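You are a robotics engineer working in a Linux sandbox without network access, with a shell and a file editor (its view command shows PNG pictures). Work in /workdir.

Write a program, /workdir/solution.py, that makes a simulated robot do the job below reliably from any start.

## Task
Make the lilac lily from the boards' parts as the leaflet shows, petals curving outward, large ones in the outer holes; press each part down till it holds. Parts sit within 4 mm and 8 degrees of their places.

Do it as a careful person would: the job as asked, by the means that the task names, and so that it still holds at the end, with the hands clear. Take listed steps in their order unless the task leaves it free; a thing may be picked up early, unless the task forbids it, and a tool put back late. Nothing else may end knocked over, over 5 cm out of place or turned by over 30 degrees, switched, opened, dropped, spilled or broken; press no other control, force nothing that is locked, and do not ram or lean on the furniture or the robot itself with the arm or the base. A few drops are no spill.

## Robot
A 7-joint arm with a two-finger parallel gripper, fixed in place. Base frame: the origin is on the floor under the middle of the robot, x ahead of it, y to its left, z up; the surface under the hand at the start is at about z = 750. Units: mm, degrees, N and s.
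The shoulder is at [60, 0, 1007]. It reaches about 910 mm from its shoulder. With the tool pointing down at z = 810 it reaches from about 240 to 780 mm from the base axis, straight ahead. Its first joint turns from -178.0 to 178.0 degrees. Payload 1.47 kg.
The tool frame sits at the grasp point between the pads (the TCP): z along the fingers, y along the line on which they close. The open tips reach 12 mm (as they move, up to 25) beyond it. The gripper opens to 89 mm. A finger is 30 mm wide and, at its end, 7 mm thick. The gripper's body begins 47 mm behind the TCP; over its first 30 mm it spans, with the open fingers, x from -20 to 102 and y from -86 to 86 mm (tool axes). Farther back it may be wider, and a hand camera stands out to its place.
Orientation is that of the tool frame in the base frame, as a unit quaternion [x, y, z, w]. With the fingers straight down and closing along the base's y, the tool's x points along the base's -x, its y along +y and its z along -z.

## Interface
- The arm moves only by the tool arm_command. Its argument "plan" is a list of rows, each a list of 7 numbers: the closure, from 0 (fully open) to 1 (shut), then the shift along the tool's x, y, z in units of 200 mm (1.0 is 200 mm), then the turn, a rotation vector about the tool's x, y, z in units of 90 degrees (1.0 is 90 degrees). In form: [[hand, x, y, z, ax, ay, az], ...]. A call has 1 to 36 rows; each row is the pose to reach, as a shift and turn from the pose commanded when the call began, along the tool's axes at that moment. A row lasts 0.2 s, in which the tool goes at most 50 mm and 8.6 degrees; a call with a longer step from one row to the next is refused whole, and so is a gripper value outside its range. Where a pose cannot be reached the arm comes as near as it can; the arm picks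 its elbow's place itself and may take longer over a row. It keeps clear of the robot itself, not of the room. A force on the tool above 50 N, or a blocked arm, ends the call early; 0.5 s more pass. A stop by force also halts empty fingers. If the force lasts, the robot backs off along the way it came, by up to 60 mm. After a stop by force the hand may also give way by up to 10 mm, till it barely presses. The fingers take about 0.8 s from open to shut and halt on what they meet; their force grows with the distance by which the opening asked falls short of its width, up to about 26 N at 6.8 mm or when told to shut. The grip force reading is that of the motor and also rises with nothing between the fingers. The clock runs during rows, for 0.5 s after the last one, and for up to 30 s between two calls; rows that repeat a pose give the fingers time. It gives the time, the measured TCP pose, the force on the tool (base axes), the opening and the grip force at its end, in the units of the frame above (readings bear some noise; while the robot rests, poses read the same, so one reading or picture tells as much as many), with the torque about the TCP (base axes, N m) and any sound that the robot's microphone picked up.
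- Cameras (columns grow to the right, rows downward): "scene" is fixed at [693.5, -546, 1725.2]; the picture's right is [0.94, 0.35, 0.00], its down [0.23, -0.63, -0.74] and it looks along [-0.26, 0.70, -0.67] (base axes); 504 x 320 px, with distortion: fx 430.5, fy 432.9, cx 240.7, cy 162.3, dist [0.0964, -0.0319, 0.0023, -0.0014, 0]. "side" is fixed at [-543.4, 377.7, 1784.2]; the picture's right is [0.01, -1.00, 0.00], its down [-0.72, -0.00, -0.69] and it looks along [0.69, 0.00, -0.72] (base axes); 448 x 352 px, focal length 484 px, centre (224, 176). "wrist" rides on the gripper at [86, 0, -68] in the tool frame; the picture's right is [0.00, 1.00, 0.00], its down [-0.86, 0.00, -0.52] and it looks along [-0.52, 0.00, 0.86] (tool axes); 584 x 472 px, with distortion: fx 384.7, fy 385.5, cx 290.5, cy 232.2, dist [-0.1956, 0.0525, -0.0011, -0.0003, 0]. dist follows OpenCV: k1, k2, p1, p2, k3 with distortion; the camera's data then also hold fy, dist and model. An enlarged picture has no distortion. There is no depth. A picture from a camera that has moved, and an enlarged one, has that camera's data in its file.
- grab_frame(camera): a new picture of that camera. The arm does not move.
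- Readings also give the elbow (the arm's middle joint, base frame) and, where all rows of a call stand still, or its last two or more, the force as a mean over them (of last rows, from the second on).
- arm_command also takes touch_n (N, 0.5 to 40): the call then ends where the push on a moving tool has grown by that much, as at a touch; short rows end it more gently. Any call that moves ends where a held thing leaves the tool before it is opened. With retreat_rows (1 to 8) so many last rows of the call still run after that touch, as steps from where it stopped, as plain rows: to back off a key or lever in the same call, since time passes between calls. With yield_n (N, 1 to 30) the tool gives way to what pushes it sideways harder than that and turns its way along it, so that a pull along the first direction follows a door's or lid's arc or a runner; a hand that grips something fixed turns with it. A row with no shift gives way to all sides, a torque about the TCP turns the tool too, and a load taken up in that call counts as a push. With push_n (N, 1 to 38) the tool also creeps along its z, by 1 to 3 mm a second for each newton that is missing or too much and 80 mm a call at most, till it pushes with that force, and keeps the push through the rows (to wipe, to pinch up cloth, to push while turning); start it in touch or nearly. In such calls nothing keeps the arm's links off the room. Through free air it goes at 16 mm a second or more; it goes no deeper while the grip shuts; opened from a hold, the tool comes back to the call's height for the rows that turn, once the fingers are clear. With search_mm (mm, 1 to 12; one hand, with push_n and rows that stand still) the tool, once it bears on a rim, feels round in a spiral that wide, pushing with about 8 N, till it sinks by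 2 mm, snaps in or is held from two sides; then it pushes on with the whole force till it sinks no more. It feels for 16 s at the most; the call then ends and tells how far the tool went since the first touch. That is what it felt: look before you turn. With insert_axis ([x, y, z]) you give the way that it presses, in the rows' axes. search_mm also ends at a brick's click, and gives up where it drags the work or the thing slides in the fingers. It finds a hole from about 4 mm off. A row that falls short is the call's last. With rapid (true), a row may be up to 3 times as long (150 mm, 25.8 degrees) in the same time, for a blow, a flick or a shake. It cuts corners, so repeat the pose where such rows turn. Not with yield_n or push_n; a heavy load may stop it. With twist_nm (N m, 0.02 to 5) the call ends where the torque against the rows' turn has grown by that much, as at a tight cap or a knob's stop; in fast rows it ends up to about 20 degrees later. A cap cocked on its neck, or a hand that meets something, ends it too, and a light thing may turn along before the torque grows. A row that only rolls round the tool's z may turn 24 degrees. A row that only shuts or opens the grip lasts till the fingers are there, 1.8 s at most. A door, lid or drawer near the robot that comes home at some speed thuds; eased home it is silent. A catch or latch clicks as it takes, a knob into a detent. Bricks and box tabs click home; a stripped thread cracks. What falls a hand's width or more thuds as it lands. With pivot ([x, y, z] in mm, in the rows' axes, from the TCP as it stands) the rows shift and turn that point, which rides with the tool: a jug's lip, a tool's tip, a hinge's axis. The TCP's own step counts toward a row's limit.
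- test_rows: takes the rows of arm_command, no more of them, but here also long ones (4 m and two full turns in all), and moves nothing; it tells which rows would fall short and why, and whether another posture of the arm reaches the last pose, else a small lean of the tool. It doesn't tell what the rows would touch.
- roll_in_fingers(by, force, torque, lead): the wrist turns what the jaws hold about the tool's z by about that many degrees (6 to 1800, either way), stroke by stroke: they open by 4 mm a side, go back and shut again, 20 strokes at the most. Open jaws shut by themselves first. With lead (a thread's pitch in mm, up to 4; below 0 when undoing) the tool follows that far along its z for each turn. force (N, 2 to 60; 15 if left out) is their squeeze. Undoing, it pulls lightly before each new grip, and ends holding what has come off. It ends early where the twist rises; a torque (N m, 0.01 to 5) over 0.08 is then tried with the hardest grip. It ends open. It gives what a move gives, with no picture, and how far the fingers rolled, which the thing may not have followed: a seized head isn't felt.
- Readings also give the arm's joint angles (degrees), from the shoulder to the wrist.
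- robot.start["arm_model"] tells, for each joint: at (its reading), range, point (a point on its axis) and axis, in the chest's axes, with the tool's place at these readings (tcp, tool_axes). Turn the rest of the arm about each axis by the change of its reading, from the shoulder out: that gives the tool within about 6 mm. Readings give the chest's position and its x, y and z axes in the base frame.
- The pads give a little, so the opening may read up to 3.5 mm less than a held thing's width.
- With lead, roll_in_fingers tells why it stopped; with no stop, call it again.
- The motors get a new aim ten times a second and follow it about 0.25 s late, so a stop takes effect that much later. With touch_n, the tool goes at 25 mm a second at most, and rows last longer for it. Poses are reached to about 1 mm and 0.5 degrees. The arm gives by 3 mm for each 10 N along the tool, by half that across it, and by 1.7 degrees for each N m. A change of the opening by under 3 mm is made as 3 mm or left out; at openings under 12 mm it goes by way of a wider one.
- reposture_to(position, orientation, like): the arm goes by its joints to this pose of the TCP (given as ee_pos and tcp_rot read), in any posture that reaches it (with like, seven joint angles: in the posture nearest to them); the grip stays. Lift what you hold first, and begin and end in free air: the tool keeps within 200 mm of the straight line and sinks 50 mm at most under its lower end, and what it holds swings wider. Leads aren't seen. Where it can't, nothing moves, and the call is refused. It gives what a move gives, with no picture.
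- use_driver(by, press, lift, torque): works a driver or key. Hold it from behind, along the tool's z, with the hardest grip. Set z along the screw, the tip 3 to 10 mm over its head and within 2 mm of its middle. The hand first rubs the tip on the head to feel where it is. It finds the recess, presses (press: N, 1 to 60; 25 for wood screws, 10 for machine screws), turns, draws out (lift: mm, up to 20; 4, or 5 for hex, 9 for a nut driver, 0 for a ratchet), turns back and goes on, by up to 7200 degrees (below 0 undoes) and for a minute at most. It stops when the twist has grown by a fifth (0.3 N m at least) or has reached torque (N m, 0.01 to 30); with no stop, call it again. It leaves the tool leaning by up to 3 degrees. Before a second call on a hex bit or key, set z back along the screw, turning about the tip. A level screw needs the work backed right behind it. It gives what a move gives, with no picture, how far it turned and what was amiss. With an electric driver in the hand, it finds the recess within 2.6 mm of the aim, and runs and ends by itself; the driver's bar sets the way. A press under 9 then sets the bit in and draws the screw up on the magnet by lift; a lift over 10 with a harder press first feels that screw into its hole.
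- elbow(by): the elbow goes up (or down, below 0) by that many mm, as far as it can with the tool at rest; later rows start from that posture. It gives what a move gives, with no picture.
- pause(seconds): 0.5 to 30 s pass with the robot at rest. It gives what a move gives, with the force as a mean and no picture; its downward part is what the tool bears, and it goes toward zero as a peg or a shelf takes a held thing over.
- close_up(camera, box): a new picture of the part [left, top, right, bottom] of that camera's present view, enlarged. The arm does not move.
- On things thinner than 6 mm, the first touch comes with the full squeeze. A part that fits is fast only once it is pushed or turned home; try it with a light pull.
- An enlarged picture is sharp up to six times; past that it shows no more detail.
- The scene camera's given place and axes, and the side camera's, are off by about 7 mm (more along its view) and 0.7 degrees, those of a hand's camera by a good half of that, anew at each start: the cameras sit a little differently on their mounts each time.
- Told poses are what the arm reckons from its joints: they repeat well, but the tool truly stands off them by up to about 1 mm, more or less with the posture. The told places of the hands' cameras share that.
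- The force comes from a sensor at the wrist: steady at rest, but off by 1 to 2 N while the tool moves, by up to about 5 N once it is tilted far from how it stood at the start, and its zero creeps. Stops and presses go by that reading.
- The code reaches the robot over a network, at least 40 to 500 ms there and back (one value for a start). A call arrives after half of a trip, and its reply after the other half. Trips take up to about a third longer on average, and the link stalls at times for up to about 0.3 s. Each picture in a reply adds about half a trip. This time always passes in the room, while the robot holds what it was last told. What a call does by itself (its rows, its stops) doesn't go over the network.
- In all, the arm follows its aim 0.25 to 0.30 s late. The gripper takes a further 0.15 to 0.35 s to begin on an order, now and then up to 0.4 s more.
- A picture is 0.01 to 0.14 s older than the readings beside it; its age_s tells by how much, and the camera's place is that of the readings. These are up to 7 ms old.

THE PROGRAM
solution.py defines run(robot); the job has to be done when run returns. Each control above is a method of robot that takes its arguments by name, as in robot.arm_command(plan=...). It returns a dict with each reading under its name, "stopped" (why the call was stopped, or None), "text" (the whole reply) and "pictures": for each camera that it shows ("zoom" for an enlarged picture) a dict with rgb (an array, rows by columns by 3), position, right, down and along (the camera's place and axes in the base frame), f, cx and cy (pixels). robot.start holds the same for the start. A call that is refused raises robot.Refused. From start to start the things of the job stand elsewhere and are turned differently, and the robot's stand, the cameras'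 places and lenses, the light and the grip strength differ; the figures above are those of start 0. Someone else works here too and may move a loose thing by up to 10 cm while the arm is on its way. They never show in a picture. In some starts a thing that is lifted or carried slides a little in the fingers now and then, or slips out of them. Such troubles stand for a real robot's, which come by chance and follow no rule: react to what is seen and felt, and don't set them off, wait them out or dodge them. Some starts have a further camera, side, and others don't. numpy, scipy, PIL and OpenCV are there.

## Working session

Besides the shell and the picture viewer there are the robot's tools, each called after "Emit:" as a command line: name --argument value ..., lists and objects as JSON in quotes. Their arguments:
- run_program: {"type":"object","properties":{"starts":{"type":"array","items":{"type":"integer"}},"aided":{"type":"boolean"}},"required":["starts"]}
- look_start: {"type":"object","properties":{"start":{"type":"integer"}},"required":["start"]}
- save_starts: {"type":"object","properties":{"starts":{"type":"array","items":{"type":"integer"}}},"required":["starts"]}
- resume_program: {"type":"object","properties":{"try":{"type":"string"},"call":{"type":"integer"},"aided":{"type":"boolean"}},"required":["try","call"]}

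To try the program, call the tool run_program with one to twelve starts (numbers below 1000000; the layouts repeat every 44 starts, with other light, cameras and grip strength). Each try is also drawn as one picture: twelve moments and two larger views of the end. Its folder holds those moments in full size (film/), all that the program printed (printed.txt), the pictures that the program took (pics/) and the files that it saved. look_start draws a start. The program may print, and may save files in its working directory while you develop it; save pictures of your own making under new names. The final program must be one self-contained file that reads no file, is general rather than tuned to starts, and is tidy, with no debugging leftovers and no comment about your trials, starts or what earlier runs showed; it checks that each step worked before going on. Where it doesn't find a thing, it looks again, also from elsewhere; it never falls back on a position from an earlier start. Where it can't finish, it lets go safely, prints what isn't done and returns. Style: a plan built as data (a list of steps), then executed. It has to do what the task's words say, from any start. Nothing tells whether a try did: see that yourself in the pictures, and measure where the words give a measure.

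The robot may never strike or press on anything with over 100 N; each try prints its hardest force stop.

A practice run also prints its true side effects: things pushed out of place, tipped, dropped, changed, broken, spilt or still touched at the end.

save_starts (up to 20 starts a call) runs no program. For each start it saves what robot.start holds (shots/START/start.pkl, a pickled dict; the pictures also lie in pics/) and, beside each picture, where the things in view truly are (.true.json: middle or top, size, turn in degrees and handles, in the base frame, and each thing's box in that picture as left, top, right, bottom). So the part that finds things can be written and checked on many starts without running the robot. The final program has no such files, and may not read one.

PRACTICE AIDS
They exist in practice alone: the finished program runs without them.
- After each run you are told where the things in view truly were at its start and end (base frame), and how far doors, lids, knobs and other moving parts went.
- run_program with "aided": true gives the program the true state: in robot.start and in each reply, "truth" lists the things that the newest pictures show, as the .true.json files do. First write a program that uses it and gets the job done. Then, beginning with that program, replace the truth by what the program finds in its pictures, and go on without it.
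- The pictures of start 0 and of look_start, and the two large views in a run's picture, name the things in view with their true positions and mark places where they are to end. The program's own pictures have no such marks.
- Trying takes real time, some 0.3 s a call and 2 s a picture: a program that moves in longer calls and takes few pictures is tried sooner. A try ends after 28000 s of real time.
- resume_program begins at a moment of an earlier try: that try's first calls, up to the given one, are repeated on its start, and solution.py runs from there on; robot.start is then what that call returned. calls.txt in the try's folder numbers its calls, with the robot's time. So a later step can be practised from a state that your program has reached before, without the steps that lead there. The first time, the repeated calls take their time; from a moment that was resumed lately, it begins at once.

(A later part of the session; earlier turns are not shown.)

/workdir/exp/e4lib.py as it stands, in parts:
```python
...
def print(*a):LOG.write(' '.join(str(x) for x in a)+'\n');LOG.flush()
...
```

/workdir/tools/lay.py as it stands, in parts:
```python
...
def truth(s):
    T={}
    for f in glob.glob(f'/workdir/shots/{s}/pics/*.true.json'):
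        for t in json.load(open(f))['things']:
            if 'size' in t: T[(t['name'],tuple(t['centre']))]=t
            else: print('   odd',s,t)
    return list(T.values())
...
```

```bash
cd /workdir && ls && wc -l exp/*.py tools/*.py
```

```text
exp
pics
runs
shots
solution.py
src
start0
tools
view
  113 exp/base.py
   26 exp/e1.py
   13 exp/e2.py
   14 exp/e3.py
   11 exp/e4.py
   55 exp/e4lib.py
   12 exp/e5.py
   30 exp/e6.py
   25 exp/fit2.py
   76 exp/fitmodel.py
   16 exp/rect.py
   88 exp/vis.py
   17 tools/lay.py
   13 tools/mont.py
   12 tools/tagm.py
  521 total
```

```bash
cd /workdir && cat exp/base.py exp/vis.py
```

```text
import numpy as np, cv2, pickle, time
from scipy.spatial.transform import Rotation as Rot
np.set_printoptions(precision=2,suppress=True,linewidth=170)
def unit(v):
    v=np.asarray(v,float);return v/np.linalg.norm(v,axis=-1,keepdims=True)
def rot(axis,deg):
    a=np.radians(np.asarray(deg,float));c,s=np.cos(a),np.sin(a)
    R=np.zeros(a.shape+(3,3));i,j=(axis+1)%3,(axis+2)%3
    R[...,axis,axis]=1;R[...,i,i]=c;R[...,j,j]=c;R[...,i,j]=-s;R[...,j,i]=s
    return R
S0=np.array([60.,0,1007]);U=np.array([52.5,0,293]);V=np.array([-77.5,0,342.5]);Wv=np.array([-76,0,246.8])
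LIM=np.array([[-175.0, 175.0], [-116.0, 118.0], [-175.0, 175.0], [-3.0, 181.0], [-175.0, 175.0], [-95.0, 178.0], [-175.0, 175.0]])
def fk(q):
    q=np.asarray(q,float)
    R3=rot(2,q[...,0])@rot(1,q[...,1])@rot(2,q[...,2]);E=S0+R3@U
    R4=R3@rot(1,q[...,3]);W=E+R4@V
    R6=R4@rot(2,q[...,4])@rot(1,q[...,5])
    return W+R6@Wv,R6@rot(2,q[...,6]+180),E,W
def wrap(a):return (a+180)%360-180
def ik(p,R,step=5):
    q7=np.arange(-170,171,step,dtype=float)
    R6=R@rot(2,-180-q7);w=p-R6@Wv-S0
    c=((w**2).sum(1)-U@U-V@V)/(2*np.sqrt((U@U)*(V@V)))
    ok=abs(c)<1;q7,R6,w,c=q7[ok],R6[ok],w[ok],c[ok]
    q4=np.degrees(np.arccos(c)+np.arctan2(U[0],U[2])-np.arctan2(V[0],V[2]))
    w4=rot(1,-q4)@U+V;w6=np.einsum('nji,nj->ni',R6,w)
    k=w4[:,2]/np.hypot(w6[:,0],w6[:,2]);out=[]
    for s in (1,-1):
        q6=wrap(np.degrees(s*np.arccos(np.clip(k,-1,1))-np.arctan2(w6[:,0],w6[:,2])))
        w5=np.einsum('nij,nj->ni',rot(1,q6),w6)
        q5=wrap(np.degrees(np.arctan2(0,w4[:,0])-np.arctan2(w5[:,1],w5[:,0])))
        R3=R6@rot(1,-q6)@rot(2,-q5)@rot(1,-q4)
        for t in (1,-1):
            q2=t*np.degrees(np.arccos(np.clip(R3[:,2,2],-1,1)))
            q1=np.degrees(np.arctan2(t*R3[:,1,2],t*R3[:,0,2]));q3=np.degrees(np.arctan2(t*R3[:,2,1],-t*R3[:,2,0]))
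            out.append(np.c_[q1,q2,q3,q4,q5,q6,q7][abs(k)<1])
    q=np.vstack(out)
    return q[((q>LIM[:,0]+4)&(q<LIM[:,1]-4)).all(1)]
CAMP=np.array([86.5,0,-68]);CAMR=np.array([[0,1,0],[-.856,0,-.517],[-.517,0,.856]]).T
CAMR=Rot.from_matrix(CAMR).as_matrix()
class Arm:
    def __init__(s,robot):
        s.r=robot;s.grip=0.;s.log=[];s.take(robot.start);s.n=0
        if robot.start['gripper_width']<80: s.grip=1.
    def take(s,r):
        if 'ee_pos' in r:
            s.last=r;s.p=np.array(r['ee_pos']);s.R=Rot.from_quat(r['tcp_rot']).as_matrix();s.q=np.array(r['joint angles'])
        return r
    def show(s,tag=''):
        r=s.last
        ex={k:v for k,v in r.items() if k not in ('text','truth','pictures','time_s','ee_pos','tcp_rot','ft_force','wrist_torque','gripper_width','gripper_force','joint angles','elbow','chest position','chest axes',"joints allow a turn about the tool's z of") and v is not None}
        print(tag,r['time_s'],r['ee_pos'],'F',r['ft_force'],'M',r['wrist_torque'],'w',r['gripper_width'],r['gripper_force'],ex)
    def go(s,p,R=None,grip=None,v=45,w=8,hold=0,**kw):
        R=s.R if R is None else R
        if grip is not None:s.grip=grip
        d=s.R.T@(np.asarray(p,float)-s.p);rv=Rot.from_matrix(s.R.T@R).as_rotvec(degrees=True)
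        n=int(max(1,np.ceil(np.linalg.norm(d)/v),np.ceil(np.linalg.norm(rv)/w)))
        rows=[[s.grip,*(d*min(i,n)/n/200),*(rv*min(i,n)/n/90)] for i in range(1,n+1+hold)]
        r=s.take(s.r.arm_command(plan=[[float(x) for x in r] for r in rows[:36]],**kw))
        if n>36 and not r['stopped']:return s.go(p,R,None,v,w,hold,**kw)
        return r
    def hand(s,g,n=1,**kw):
        s.grip=g;return s.take(s.r.arm_command(plan=[[g,0,0,0,0,0,0]]*n,**kw))
    def best(s,p,R):
        q=ik(p,R)
        if not len(q):return None,1e9
        _,_,E,W=fk(q)
        m=np.minimum(q-LIM[:,0],LIM[:,1]-q).min(1)
        c=np.linalg.norm(q-s.q,axis=1)+5*np.maximum(0,25-m)+np.maximum(0,1150-E[:,2])+3*np.maximum(0,900-W[:,2])
        return q[c.argmin()],c.min()
    def jump(s,p,R):
        q,c=s.best(p,R)
        if q is None: print('no ik');return False
        t=time.time()
        try:s.take(s.r.reposture_to(position=[float(x) for x in p],orientation=Rot.from_matrix(R).as_quat().tolist(),like=q.tolist()))
        except s.r.Refused as e:
            print('refused',e,s.q,q);return False
        print('jump',s.last['time_s'],'real %.1f'%(time.time()-t),'dp',s.p-p,'dq',s.q-q,s.last['stopped'])
        return True
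    def keep(s,r,tag):
        pic=list(r['pictures'].values())[0];s.n+=1
        s.log.append(dict(pic,tag=tag,p=s.p,R=s.R,q=s.q,w=s.last['gripper_width'],truth=r.get('truth')));return pic
    def frame(s,cam,tag=''):return s.keep(s.r.grab_frame(camera=cam),tag)
    def zoom(s,cam,X,rad,tag=''):
        c=dict(s.cams[cam])
        if cam=='wrist':
            Rc=s.R@CAMR;c.update(position=s.p+s.R@CAMP,right=Rc[:,0],down=Rc[:,1],along=Rc[:,2])
        x=np.array([c['right'],c['down'],c['along']])@(X-c['position'])
        u=x[:2]/x[2];r2=u@u;k=c.get('dist',np.zeros(5));u=u*(1+k[0]*r2+k[1]*r2*r2)*c['f']+[c['cx'],c['cy']];h=rad*c['f']/x[2]
        H,W=c['rgb'].shape[:2]
        box=[max(0,u[0]-h),max(0,u[1]-h),min(W,u[0]+h),min(H,u[1]+h)]
        try:return s.keep(s.r.close_up(camera=cam,box=[int(round(b)) for b in box]),tag)
        except s.r.Refused as e:print('zoom refused',e,box)
    def save(s):pickle.dump(s.log,open('log.pkl','wb'))
def look_pose(X,az,el,dist,roll):
    d=np.array([np.cos(np.radians(az))*np.cos(np.radians(el)),np.sin(np.radians(az))*np.cos(np.radians(el)),np.sin(np.radians(el))])
    z=-d;x=np.array([-np.sin(np.radians(az)),np.cos(np.radians(az)),0]);Rc=np.c_[x,np.cross(z,x),z]@rot(2,roll)
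    R=Rc@CAMR.T;return X+d*dist-R@CAMP,R
def thing(r,n,i=0):return [t for t in r['truth'] if n in t['name']][i]
def look(a,X,az,el,dist,zmin=880):
    lf=thing(a.r.start,'leaflet');Rl=rot(2,lf['yaw']);best=None
    for roll in range(0,360,20):
        p,R=look_pose(X,az,el,dist,roll)
        pts=p+np.array([[0,50,15],[0,-50,15],[0,90,-60],[0,-90,-60],[110,0,-70],[-50,0,-150],[50,0,-150],[0,0,-300]])@R.T
        l=(pts-lf['centre'])@Rl
        if pts[:,2].min()<zmin or ((abs(l[:,0])<190)&(l[:,1]>-180+.55*(pts[:,2]-750))&(pts[:,2]<1150)).any():continue
        q,c=a.best(p,R)
        if q is not None and (best is None or c<best[0]):best=(c,p,R)
    if best is None:print('no view',az,el);return False
    _,p,R=best
    if a.p[2]<1020:a.go([*a.p[:2],1020])
    if not a.jump(np.array([*p[:2],max(p[2],1020)]),R):return False
    a.go(p,R,hold=1);return True
from scipy.spatial import cKDTree
def pose(R=np.eye(3),p=(0,0,0)):
    T=np.eye(4);T[:3,:3]=R;T[:3,3]=p;return T
def nudge(x):return pose(Rot.from_rotvec(x[3:6],degrees=True).as_matrix(),x[:3])
def inv(T):return pose(T[:3,:3].T,-T[:3,:3].T@T[:3,3])
def apply(T,P):return P@T[:3,:3].T+T[:3,3]
class Shape:
    def __init__(s):s.pts=np.zeros((0,3));s.hulls=[]
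    def add(s,grid):
        i=len(s.pts)+np.arange(grid.size//3).reshape(grid.shape[:-1]);s.pts=np.vstack([s.pts,grid.reshape(-1,3)]);return i
    def turned(s,prof,n=16):
        a=np.arange(n)*2*np.pi/n;r,z=np.array(prof,float).T;r=r*2/(1+np.cos(np.pi/n))
        i=s.add(np.stack([r[:,None]*np.cos(a),r[:,None]*np.sin(a),z[:,None]+0*a],-1))
        s.hulls+=[i[k:k+2].ravel() for k in range(len(r)-1)];return s
    def blade(s,y0,z0,L,a0,a1,a2,r,cup,w,turn=0):
        w=np.asarray(w);n=len(w);t=np.linspace(0,1,n);ang=lambda t:np.radians(a0+a1*t+a2*t*t)
        m=ang((t[1:]+t[:-1])/2);c=np.c_[np.zeros(n),y0+np.r_[0,np.cumsum(np.sin(m))]*L/(n-1),z0+np.r_[0,np.cumsum(np.cos(m))]*L/(n-1)]
        N=np.c_[0*t,-np.cos(ang(t)),np.sin(ang(t))];u=np.linspace(-1,1,5);X=np.array([1.,0,0])
        g=c[:,None]+(w[:,None]*u)[...,None]*X+((cup[0]*w+cup[1]*w*w/10)[:,None]*u*u)[...,None]*N[:,None]
        a=np.arange(8)*np.pi/4
        g=g[:,:,None]+r*1.04*(np.cos(a)[:,None]*X+np.sin(a)[:,None]*N[:,None,None])
        i=s.add(g@rot(2,turn).T)
        s.hulls+=[i[k:k+2,j:j+2].ravel() for k in range(n-1) for j in range(4)];return s
def lilac(rgb):
    r,g,b=np.moveaxis(rgb,-1,0);return (np.minimum(b-g,1.6*(r-g))>.035*(r+g+b)+3)
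def green(rgb):
    r,g,b=np.moveaxis(rgb,-1,0);return (g-r>.1*(r+g+b)+2)&(g-b>.04*(r+g+b))
def grey(rgb):
    r,g,b=np.moveaxis(rgb,-1,0);return (g>62)&(abs(r-b)<.15*g)&(abs(r-g)<.12*g)
def white(rgb):
    r,g,b=np.moveaxis(rgb,-1,0);return (g>85)&(b>.78*r)&(r>.9*g)
class View:
    def __init__(s,pic):
        s.rgb=cv2.GaussianBlur(pic['rgb'].astype(np.float32),(0,0),.8);s.f=pic['f'];s.c=np.array([pic['cx'],pic['cy']])-.5
        s.told=pose(Rot.from_matrix(np.c_[pic['right'],pic['down'],pic['along']]).as_matrix(),pic['position']);s.pic=pic;s.masks={}
    def mask(s,fn):
        if fn not in s.masks:s.masks[fn]=cv2.medianBlur(fn(s.rgb).astype(np.uint8),3).astype(np.float32)
        return s.masks[fn]
    def px(s,X):return X[...,:2]/X[...,2:]*s.f+s.c
def outline(shape,T,v,step=6):
    X=apply(T,shape.pts);u=v.px(X);H,W=v.rgb.shape[:2]
    m=np.zeros((H,W),np.uint8);ui=np.round(u*16).astype(np.int32)
    for h in shape.hulls:cv2.fillConvexPoly(m,cv2.convexHull(ui[h]),1,8,4)
    P=[];N=[]
    for c in cv2.findContours(m,cv2.RETR_LIST,cv2.CHAIN_APPROX_NONE)[0]:
        c=c[:,0].astype(float)
        if len(c)<20:continue
        i=np.arange(0,len(c),step);n=len(c);t=c[(i+4)%n]-c[i-4]+1e-9
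        P.append((c[i]+c[i-1]+c[(i+1)%n])/3);N.append(unit(np.c_[-t[:,1],t[:,0]]))
    if not P:return None
    P=np.vstack(P);N=np.vstack(N);ok=(P>6).all(1)&(P<[W-7,H-7]).all(1);P,N=P[ok],N[ok]
    if len(P)<3:return None
    j=cKDTree(u).query(P)[1]
    return P,N,j,np.c_[(P-v.c)/v.f,np.ones(len(P))]*X[j,2:]
def edges(v,fn,P,N,reach):
    k=np.arange(-reach-4,reach+5);g=(P[:,None]+N[:,None]*k[:,None]).astype(np.float32)
    m=cv2.remap(v.mask(fn),g,None,cv2.INTER_LINEAR,borderMode=cv2.BORDER_REPLICATE)
    c=cv2.remap(v.rgb,g,None,cv2.INTER_LINEAR,borderMode=cv2.BORDER_REPLICATE)
    cr=(m[:,3:-5]>.5)&(m[:,4:-4]<=.5);kk=k[4:-4]
    j=np.where(cr,abs(kk-.5),1e3).argmin(1)+4;ok=cr.any(1)
    gr=((c[:,1:]-c[:,:-1])**2).sum(2);i=np.arange(len(P))[:,None];jj=j[:,None]+np.arange(-4,3)
    w=gr[i,jj]**2+1e-9
    return (w*(k[jj]+.5)).sum(1)/w.sum(1),ok
def depth_field(v,fn):
    key=(fn,'sd')
    if key not in v.masks:
        m=v.mask(fn).astype(np.uint8)
        sd=cv2.GaussianBlur(cv2.distanceTransform(1-m,cv2.DIST_L2,5)-cv2.distanceTransform(m,cv2.DIST_L2,5).clip(0,500),(0,0),1)
        gy,gx=np.gradient(sd);v.masks[key]=np.dstack([sd,gx,gy])
    return v.masks[key]
def swarm(pts,views,fn,R,t,iters=25):
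    """pts centred; R (n,3,3), t (n,3)"""
    for it in range(iters+1):
        A=np.zeros((len(R),6,6));b=np.zeros((len(R),6));cost=np.zeros(len(R));arm=np.einsum('nij,kj->nki',R,pts);sig=max(2,12*.85**it)
        for v,C in views:
            X=(arm+t[:,None]-C[:3,3])@C[:3,:3];u=np.round(v.px(X)).astype(int);F=depth_field(v,fn);H,W=F.shape[:2]
            ins=(u>=0).all(-1)&(u<[W,H]).all(-1);s=F[u[...,1].clip(0,H-1),u[...,0].clip(0,W-1)]
            r=np.maximum(s[...,0]*X[...,2]/v.f,0)*ins;w=(r>0)/(1+(r/sig)**2)
            g=np.dstack([s[...,1:],-(s[...,1:]*X[...,:2]).sum(-1)/X[...,2]])@C[:3,:3].T
            J=np.concatenate([g,np.cross(arm,g)/30],-1);Jw=(J*w[...,None]).transpose(0,2,1)
            A+=Jw@J;b-=(Jw@r[...,None])[...,0];cost+=(np.minimum(r,5)+1.*~ins).mean(1)
        if it==iters:break
        x=1.4*np.linalg.solve(A+.5*np.eye(6),b[...,None])[...,0];t=t+x[:,:3];R=Rot.from_rotvec(x[:,3:]/30).as_matrix()@R
    return R,t,cost/len(views)
def spread(P,n):
    i=[int(np.linalg.norm(P-P.mean(0),axis=1).argmax())];d=np.linalg.norm(P-P[i[0]],axis=1)
    while len(i)<n:i.append(int(d.argmax()));d=np.minimum(d,np.linalg.norm(P-P[i[-1]],axis=1))
    return P[i]
```

```bash
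cd /workdir && cat exp/e4lib.py exp/e6.py exp/fitmodel.py tools/lay.py tools/mont.py tools/tagm.py
```

```text
LOG=open('log.txt','w')
def print(*a):LOG.write(' '.join(str(x) for x in a)+'\n');LOG.flush()
def rel(a,d,n=1,hold=0,**kw):
    d=a.R.T@np.array(d,float)
    return a.take(a.r.arm_command(plan=[[a.grip,*map(float,d*min(i,n)/n/200),0,0,0] for i in range(1,n+1+hold)],**kw))
def down(yaw):return rot(2,yaw)@np.diag([-1.,1,-1])
def W(w):return 1-w/88.8
def pick(a,p,R,w,lift):
    p=np.array(p,float)
    a.go([*a.p[:2],max(a.p[2],1060)]);a.go([*p[:2],1060],R,W(w));a.go(p+[0,0,30],R);a.go(p,R,v=10,hold=1);a.hand(1);a.show('grip')
    rel(a,[0,0,lift],6);a.show('lift');a.frame('wrist','held')

def sh(a,tag):
    r=a.last;ex=[l for l in r['text'].split('\n') if l.split(':')[0] not in ('time_s','ee_pos','tcp_rot','ft_force','mean force','wrist_torque','gripper_width','gripper_force','joint angles','elbow','chest position','chest axes',"joints allow a turn about the tool's z of")]
    print(tag,r['ee_pos'],'F',r['ft_force'],'w',r['gripper_width'],r['gripper_force'],[e[:70] for e in ex])
Arm.show=sh
def feel(a,p,R,depth,steps,fmax=25):
    p=np.array(p,float)
    a.go([*a.p[:2],1080]);a.go([*p[:2],1080],R);a.go(p+[0,0,30],R);a.go(p+[0,0,4],R,v=10,hold=1);a.frame('wrist','hover')
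    a.zoom('scene',a.p+[0,0,-50],70,'shover')
    for i in range(3):
        d=p[2]-depth-a.p[2]
        r=rel(a,[0,0,d],min(36,int(-d/3)+2),touch_n=5);a.show('touch depth %.1f'%(p[2]-a.p[2]))
        if r['ft_force'][2]>2 or not r['stopped']:break
    for i in range(steps):
        r=rel(a,[0,0,-1.2],1,1);a.show(' depth %.1f'%(p[2]-a.p[2]))
        if r['ft_force'][2]>fmax:break
    a.frame('wrist','in')
    r=rel(a,[0,0,.3*r['ft_force'][2]],1,1);a.show(' back %.1f'%(p[2]-a.p[2]))
    for i in range(3):
        r=rel(a,[0,0,.8],1,1);a.show(' back %.1f'%(p[2]-a.p[2]))
        if r['ft_force'][2]<-2:break
    rel(a,[0,0,-.8*(i+1)])
def leave(a,w):
    a.hand(W(w));rel(a,[0,0,80],6);a.zoom('scene',a.p+[0,0,-130],90,'sleft');a.save()
    print([(t['name'],t['centre'],t['yaw'],t['tilt']) for t in a.last['truth'] if np.hypot(*(t['centre'][:2]-H))<80])
H=np.array([510.6,370.2])
def pick(a,p,R,w,lift,gs=(0,)):
    p=np.array(p,float)
    a.go([*a.p[:2],max(a.p[2],1080)]);a.hand(W(w));a.jump(np.r_[p[:2],1080],R);a.go(p+[0,0,30],R);a.go(p,R,v=10,hold=1)
    for g in gs:a.hand(W(g));a.show('grip %s'%g);a.frame('wrist','grip')
    rel(a,[0,0,lift],6);a.show('lift');a.frame('wrist','held')
def lower(a,p,R,depth):
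    p=np.array(p,float)
    a.go([*a.p[:2],1120]);a.jump(np.r_[p[:2],1120],R);a.go(p+[0,0,30],R);a.go(p+[0,0,5],R,v=10,hold=1);a.frame('wrist','hover')
    for i in range(3):
        d=p[2]-depth-5-a.p[2]
        r=rel(a,[0,0,d],min(36,int(-d/3)+2),touch_n=5);a.show('touch depth %.1f'%(p[2]-a.p[2]))
        if p[2]-a.p[2]>depth-2:break
def press(a,fs):
    for f in fs:
        t=a.last['time_s'];r=rel(a,[0,0,0],6,push_n=f,insert_axis=(a.R.T@[0,0,-1.]).tolist());a.show('press %d %.1fs'%(f,a.last['time_s']-t))
        if 'heard' in r:break
    a.frame('wrist','in');a.zoom('scene',a.p+[0,0,-50],70,'sin')
    rel(a,[0,0,.3*f]);a.show('eased')
def run(robot):
    a=Arm(robot);rng=np.random.default_rng(int(a.p[0]));D=[]
    a.go([350,150,1080],down(0))
    seen={}
    for i in range(26):
        az=rng.uniform(-10,50);r=rng.uniform(380,520);p=np.array([r*np.cos(np.radians(az)),r*np.sin(np.radians(az)),rng.uniform(1010,1080)])
        k=rng.uniform(0,360);R=rot(2,k)@rot(0,rng.choice([0,30,60]))@rot(2,-k)@down(az+180+rng.uniform(-150,150))
        q=ik(p,R);q=q[(abs(q[:,2])<60)&(abs(q[:,4])<120)&(q[:,5]>-30)]
        if not len(q):continue
        q=q[abs(q[:,2]).argmin()];q0=a.q.copy();t0=a.last['time_s'];P0=pose(a.R,a.p)
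        if i%3==2:
            try:a.take(robot.reposture_to(position=p.tolist(),orientation=Rot.from_matrix(R).as_quat().tolist(),like=q.tolist()));print('rep',q0,q,a.q,'%.1f'%(a.last['time_s']-t0),abs(q-q0).max().round())
            except robot.Refused as e:print('refused',q0,q,e)
            continue
        n=1
        while True:
            ps,Rs,_,_=fk(q0+np.linspace(0,1,n+1)[:,None]*(q-q0))
            if np.linalg.norm(np.diff(ps,axis=0),axis=1).max()<45 and np.degrees((Rot.from_matrix(Rs[:-1]).inv()*Rot.from_matrix(Rs[1:])).magnitude().max())<7.5:break
            n+=1
        if ps[:,2].min()<970:continue
        for j in range(1,n+1,12):
            qa=a.q.copy();rows=[[0,*map(float,a.R.T@(x-a.p)/200),*map(float,Rot.from_matrix(a.R.T@y).as_rotvec(degrees=True)/90)] for x,y in zip(ps[j:j+12],Rs[j:j+12])]
            t0=a.last['time_s'];a.take(robot.arm_command(plan=rows));D.append((qa,ps[j:j+12],Rs[j:j+12],a.q.copy(),a.last['time_s']-t0))
            if a.last['stopped'] or 'short' in a.last['text']:a.show('!')
        print('row',q,a.q)
    pickle.dump(D,open('D.pkl','wb'))
    for c in('scene','side'):
        for b in ([0,0,220,170],[220,0,448,170],[0,150,220,320],[220,150,448,320]):
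            for t in robot.close_up(camera=c,box=b)['truth']:seen[t['name'],tuple(t['centre'])]=t
    pickle.dump(seen,open('seen.pkl','wb'))
exec(open('/workdir/exp/base.py').read());exec(open('/workdir/exp/vis.py').read())
import sys
L=pickle.load(open('/workdir/runs/005_start24/log.pkl','rb'));TR=L[0]['truth']
import json
def petal(p):
    pr,pl,cr,ch=p[:4]
    return Shape().turned([(pr-.8,0),(pr,1),(pr,pl/2),(pr,pl),(cr,pl+.6),(cr,pl+ch-.6),(pr,pl+ch)]).blade(*p[4:11],p[11:13],p[13:])
def leaf(p):
    s=Shape().turned([(p[0],0),(p[0],p[1]/2),(p[0],p[1])],24)
    return s.blade(*p[2:9],p[9:11],p[11:],90).blade(*p[2:9],p[9:11],p[11:],-90)
def calyx(p):return Shape().turned([(p[0],0),(p[0],p[1]),(p[2],p[3]),(p[2],p[4]-.4),(p[2]-.4,p[4])],48)
def holder(p):return Shape().turned([(p[0],0),(p[0],p[1]-1),(p[0]-1,p[1]),(p[2],p[1]),(p[2],p[3])],64)
def stem(p):return Shape().turned([(p[0],30),(p[0],p[1]),(p[2],p[3]),(p[2],p[4]),(p[0],p[4]+.1),(p[0],95),(p[0],115),(p[0],138),(p[5],140)])
def stamen(p):return Shape().turned([(p[0],28),(p[0],45),(p[0],p[1]),(p[2],p[3]),(p[4],104)])
t=np.linspace(0,1,13);wp=np.sin(np.pi*t**1.1)**.8;wp[-1]=0
SH=dict(large=(petal,np.r_[2.5,18,3.5,3, 0,20,100,10,90,0,2.5,.4,0,1+15*wp],lilac),small=(petal,np.r_[2.5,18,3.5,3, 0,20,85,5,30,40,2.5,.4,0,1+10*wp],lilac),
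 leaf=(leaf,np.r_[6.5,18,6,8,65,55,60,0,2,.3,0,1+9*wp],green),calyx=(calyx,np.r_[8,14,23,16,38.],green),holder=(holder,np.r_[55,14,12,50.],grey),stem=(stem,np.r_[3,52,6,56,72,2.],green),stamen=(stamen,np.r_[3,62,10,98,8.],white))
def P(yaw,c,off):return pose(rot(2,yaw),np.array(c)-rot(2,yaw)@off)
OB={'l2':['large',P(-44,[185,545,796],[0,33,38])],'l3':['large',P(-44,[239,493,796],[0,33,38])],'s6':['small',P(-27,[277,412,802],[0,20,44])],
'holder':['holder',P(0,[511,370,775],[0,0,25])],'taped':['stem',P(0,[560,237,828],[0,0,70])],'leaf pair':['leaf',P(-34,[649,221,762],[0,0,12])],'calyx':['calyx',P(0,[757,113,769],[0,0,19])],'stamen':['stamen',P(0,[619,74,811],[0,0,52])]}
V=[View(p) for p in L if p['tag'] not in('pb','sb')]
st=sorted(set(tuple(v.pic['p']) for v in V))
for v in V:v.st=st.index(tuple(v.pic['p']))
mount=np.eye(4);jit=np.zeros((len(st),6));par={k:v[1].copy() for k,v in SH.items()}
def cam(v):return v.told@mount@nudge(jit[v.st])
def step(reach,sig,free_shape,jsig,obs=None):
    global mount,jit
    off={};n=6+jit.size
    for k in OB:off[k]=n;n+=6
    for k in SH:off['S'+k]=n;n+=len(par[k])
    A=np.zeros((n,n));b=np.zeros(n);res={}
    sh={k:SH[k][0](par[k]) for k in SH}
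    dS={k:np.stack([(SH[k][0](par[k]+1e-3*e).pts-sh[k].pts)*1e3 for e in np.eye(len(par[k]))],-1) for k in SH}
    for v in V:
        k=v.pic['tag']
        if k not in OB:continue
        kind,T=OB[k];C=inv(cam(v))@T;o=outline(sh[kind],C,v)
        if o is None:continue
        Pp,N,j,X=o;d,ok=edges(v,SH[kind][2],Pp,N,reach);r=d*X[:,2]/v.f
        g=np.c_[N,-(N*X[:,:2]).sum(1)/X[:,2]];J=np.zeros((len(r),n))
        J[:,:6]=J[:,6+6*v.st:12+6*v.st]=-np.c_[g,np.radians(np.cross(X,g))]
        go=g@C[:3,:3];J[:,off[k]:off[k]+6]=np.c_[go,np.radians(np.cross(apply(inv(C),X),go))]
        if free_shape:J[:,off['S'+kind]:off['S'+kind]+len(par[kind])]=np.einsum('ni,nip->np',go,dS[kind][j])
        w=ok/(1+(r/sig)**2)**2/.5**2;A+=J.T@(J*w[:,None]);b+=J.T@(w*r);res.setdefault(k,[]).append(np.where(ok,r,9))
    pr=np.full(n,1e-1);pr[6:6+jit.size]=np.tile(1/np.array([1,1,1,.1,.1,.1])**2/jsig**2,len(st));b[6:6+jit.size]-=pr[6:6+jit.size]*jit.ravel()
    for k in SH:
        s=slice(off['S'+k],off['S'+k]+len(par[k]));pr[s]=.02;b[s]-=.002*(par[k]-SH[k][1])
    x=np.linalg.solve(A+np.diag(pr)+1e-4*np.diag(np.diag(A)),b)
    mount=mount@nudge(x[:6]);jit+=x[6:6+jit.size].reshape(-1,6)
    for k in OB:OB[k][1]=OB[k][1]@nudge(x[off[k]:off[k]+6])
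    if free_shape:
        for k in SH:par[k]+=x[off['S'+k]:off['S'+k]+len(par[k])]
    return {k:round(float(np.median(abs(np.concatenate(r)))),3) for k,r in res.items()}
def draw(tags,fn='/workdir/view/m.png',sc=.5,cols=6):
    o=[]
    for k in tags:
        for v in [v for v in V if v.pic['tag']==k][:6]:
            im=np.zeros((480,590,3),np.uint8);i=v.pic['rgb'][:480,:590,::-1];im[:i.shape[0],:i.shape[1]]=i
            r=outline(SH[OB[k][0]][0](par[OB[k][0]]),inv(cam(v))@OB[k][1],v)
            if r:
                for p in r[0]:cv2.circle(im,tuple(np.round(p).astype(int)),2,(0,0,255),-1)
            o.append(cv2.resize(im,None,fx=sc,fy=sc,interpolation=cv2.INTER_AREA))
    while len(o)%cols:o.append(0*o[0])
    cv2.imwrite(fn,np.vstack([np.hstack(o[i:i+cols]) for i in range(0,len(o),cols)]))
if __name__=='__main__':
    for reach,sig,fs,n in ((60,8,0,6),(40,3,1,8),(20,1,1,10),(10,.5,1,15)):
        for i in range(n):r=step(reach,sig,fs,.01)
        print(r)
    print('mount',mount[:3,3],Rot.from_matrix(mount[:3,:3]).as_rotvec(degrees=True))
    for i in range(10):r=step(10,.4,1,.5)
    print(r);print(jit)
    print('mount',mount[:3,3],Rot.from_matrix(mount[:3,:3]).as_rotvec(degrees=True))
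    for k in par:print(k,par[k],np.ptp(SH[k][0](par[k]).pts,axis=0))
    for k in OB:print(k,OB[k][1][:3,3],OB[k][1][:3,2])
    pickle.dump((mount,jit,par,OB),open('/workdir/exp/fit1.pkl','wb'))
    draw(['l3','s6','leaf pair','calyx'])
import json,pickle,glob,sys
import numpy as np
def truth(s):
    T={}
    for f in glob.glob(f'/workdir/shots/{s}/pics/*.true.json'):
        for t in json.load(open(f))['things']:
            if 'size' in t: T[(t['name'],tuple(t['centre']))]=t
            else: print('   odd',s,t)
    return list(T.values())
if __name__=='__main__':
  for s in range(30):
    d=pickle.load(open(f'shots/{s}/start.pkl','rb'))
    T=truth(s)
    g=lambda n:[t for t in T if n in t['name']]
    f=lambda n:' '.join('(%d,%d,%d y%d t%d)'%(*t['centre'],t['yaw'],t['tilt']) for t in g(n))
    print(s,np.round(d['ee_pos']),d['chest position'][2],'side' in d['pictures'],'H',f('holder'),'C',f('calyx'),'L',f('leaf pair'),'LF',f('leaflet'))
    print('      L',[(t['tilt'],int(t['centre'][2])) for t in g('large')],'S',[(t['tilt'],int(t['centre'][2])) for t in g('small')], set(tuple(t['size']) for t in g('lily petal')), d['pictures']['scene']['position'],d['pictures']['scene']['f'],d['pictures']['wrist']['f'])
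import cv2,sys,numpy as np
# usage: mont.py out cols scale files...
out,cols,sc=sys.argv[1],int(sys.argv[2]),float(sys.argv[3])
ims=[cv2.imread(f) for f in sys.argv[4:]]
H=max(i.shape[0] for i in ims);W=max(i.shape[1] for i in ims)
o=[]
for i,f in zip(ims,sys.argv[4:]):
    c=np.zeros((H,W,3),np.uint8);c[:i.shape[0],:i.shape[1]]=i
    c=cv2.resize(c,None,fx=sc,fy=sc,interpolation=cv2.INTER_AREA if sc<1 else cv2.INTER_CUBIC)
    cv2.putText(c,f.split('/')[-1][:-4],(3,12),0,0.4,(0,255,255),1)
    o.append(c)
while len(o)%cols:o.append(np.zeros_like(o[0]))
cv2.imwrite(out,np.vstack([np.hstack(o[i:i+cols]) for i in range(0,len(o),cols)]))
import pickle,sys,cv2,numpy as np
# tagm.py log out cols scale tag[:i,j] ...
L=pickle.load(open(sys.argv[1],'rb'));out,cols,sc=sys.argv[2],int(sys.argv[3]),float(sys.argv[4])
o=[]
for t in sys.argv[5:]:
    t,*ix=t.split(':');P=[(i,p) for i,p in enumerate(L) if p['tag']==t]
    if ix:P=[P[int(i)] for i in ix[0].split(',')]
    for i,p in P:
        c=np.zeros((480,590,3),np.uint8);im=p['rgb'][:480,:590,::-1];c[:im.shape[0],:im.shape[1]]=im
        c=cv2.resize(c,None,fx=sc,fy=sc,interpolation=cv2.INTER_AREA);cv2.putText(c,f'{t} {i}',(3,12),0,0.4,(0,255,255),1);o.append(c)
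while len(o)%cols:o.append(np.zeros_like(o[0]))
cv2.imwrite(out,np.vstack([np.hstack(o[i:i+cols]) for i in range(0,len(o),cols)]))
```

```bash
cd /workdir && ls src shots/0 shots/0/pics runs && python tools/mont.py view/m.png 3 1.2 shots/0/pics/*scene.png shots/4/pics/*scene.png shots/13/pics/*scene.png shots/0/pics/*wrist.png shots/4/pics/*wrist.png shots/13/pics/*wrist.png && python -c "
import sys;sys.path.insert(0,'tools')
from lay import truth
for t in truth(0):print(t['name'],t['centre'],t['size'],t['yaw'],t['tilt'],[k for k in t if k not in ('name','centre','size','yaw','tilt')])
"
```

```text
runs:
003_start0
004_start24
005_start24
006_start0
006_start1
006_start2
006_start3
006_start4
006_start5
007_start24
008_start24
009_start24
010_start24
011_start0

shots/0:
pics
start.pkl

shots/0/pics:
000_scene.json
000_scene.png
000_scene.true.json
000_side.json
000_side.png
000_side.true.json
000_wrist.json
000_wrist.png
000_wrist.true.json

src:
iron stem holder [392.0, 353.0, 775.0] [110.0, 110.0, 50.0] 10.0 0 ['foot_top_z', 'box']
green leaf pair [661.0, 179.0, 770.0] [137.0, 23.0, 25.0] -79.0 0 ['foot_top_z', 'box']
large lily petal [148.0, 611.0, 763.0] [37.0, 73.0, 77.0] -64.0 60 ['foot_top_z', 'box']
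large lily petal [79.0, 557.0, 759.0] [37.0, 73.0, 77.0] 66.0 70 ['foot_top_z', 'box']
large lily petal [300.0, 513.0, 758.0] [37.0, 73.0, 77.0] -118.0 65 ['foot_top_z', 'box']
small lily petal [158.0, 395.0, 753.0] [27.0, 42.0, 88.0] -142.0 78 ['foot_top_z', 'box']
small lily petal [200.0, 594.0, 761.0] [27.0, 42.0, 88.0] -110.0 78 ['foot_top_z', 'box']
small lily petal [109.0, 461.0, 755.0] [27.0, 42.0, 88.0] 50.0 79 ['foot_top_z', 'box']
taped lily stem [545.0, 290.0, 828.0] [12.0, 12.0, 140.0] -52.0 2 ['foot_top_z', 'box']
green lily calyx [444.0, 171.0, 769.0] [46.0, 46.0, 38.0] 51.0 0 ['foot_top_z', 'box']
white lily stamen bunch [584.0, 122.0, 811.0] [22.0, 21.0, 105.0] -52.0 0 ['foot_top_z', 'box']
petal board [187.0, 521.0, 763.0] [240.0, 150.0, 26.0] -42.0 0 ['foot_top_z', 'box']
stem board [572.0, 201.0, 768.0] [240.0, 150.0, 36.0] -52.0 0 ['foot_top_z', 'box']
lily leaflet [526.0, 679.0, 926.0] [280.0, 243.0, 352.0] -44.0 0 ['foot_top_z', 'box']
```

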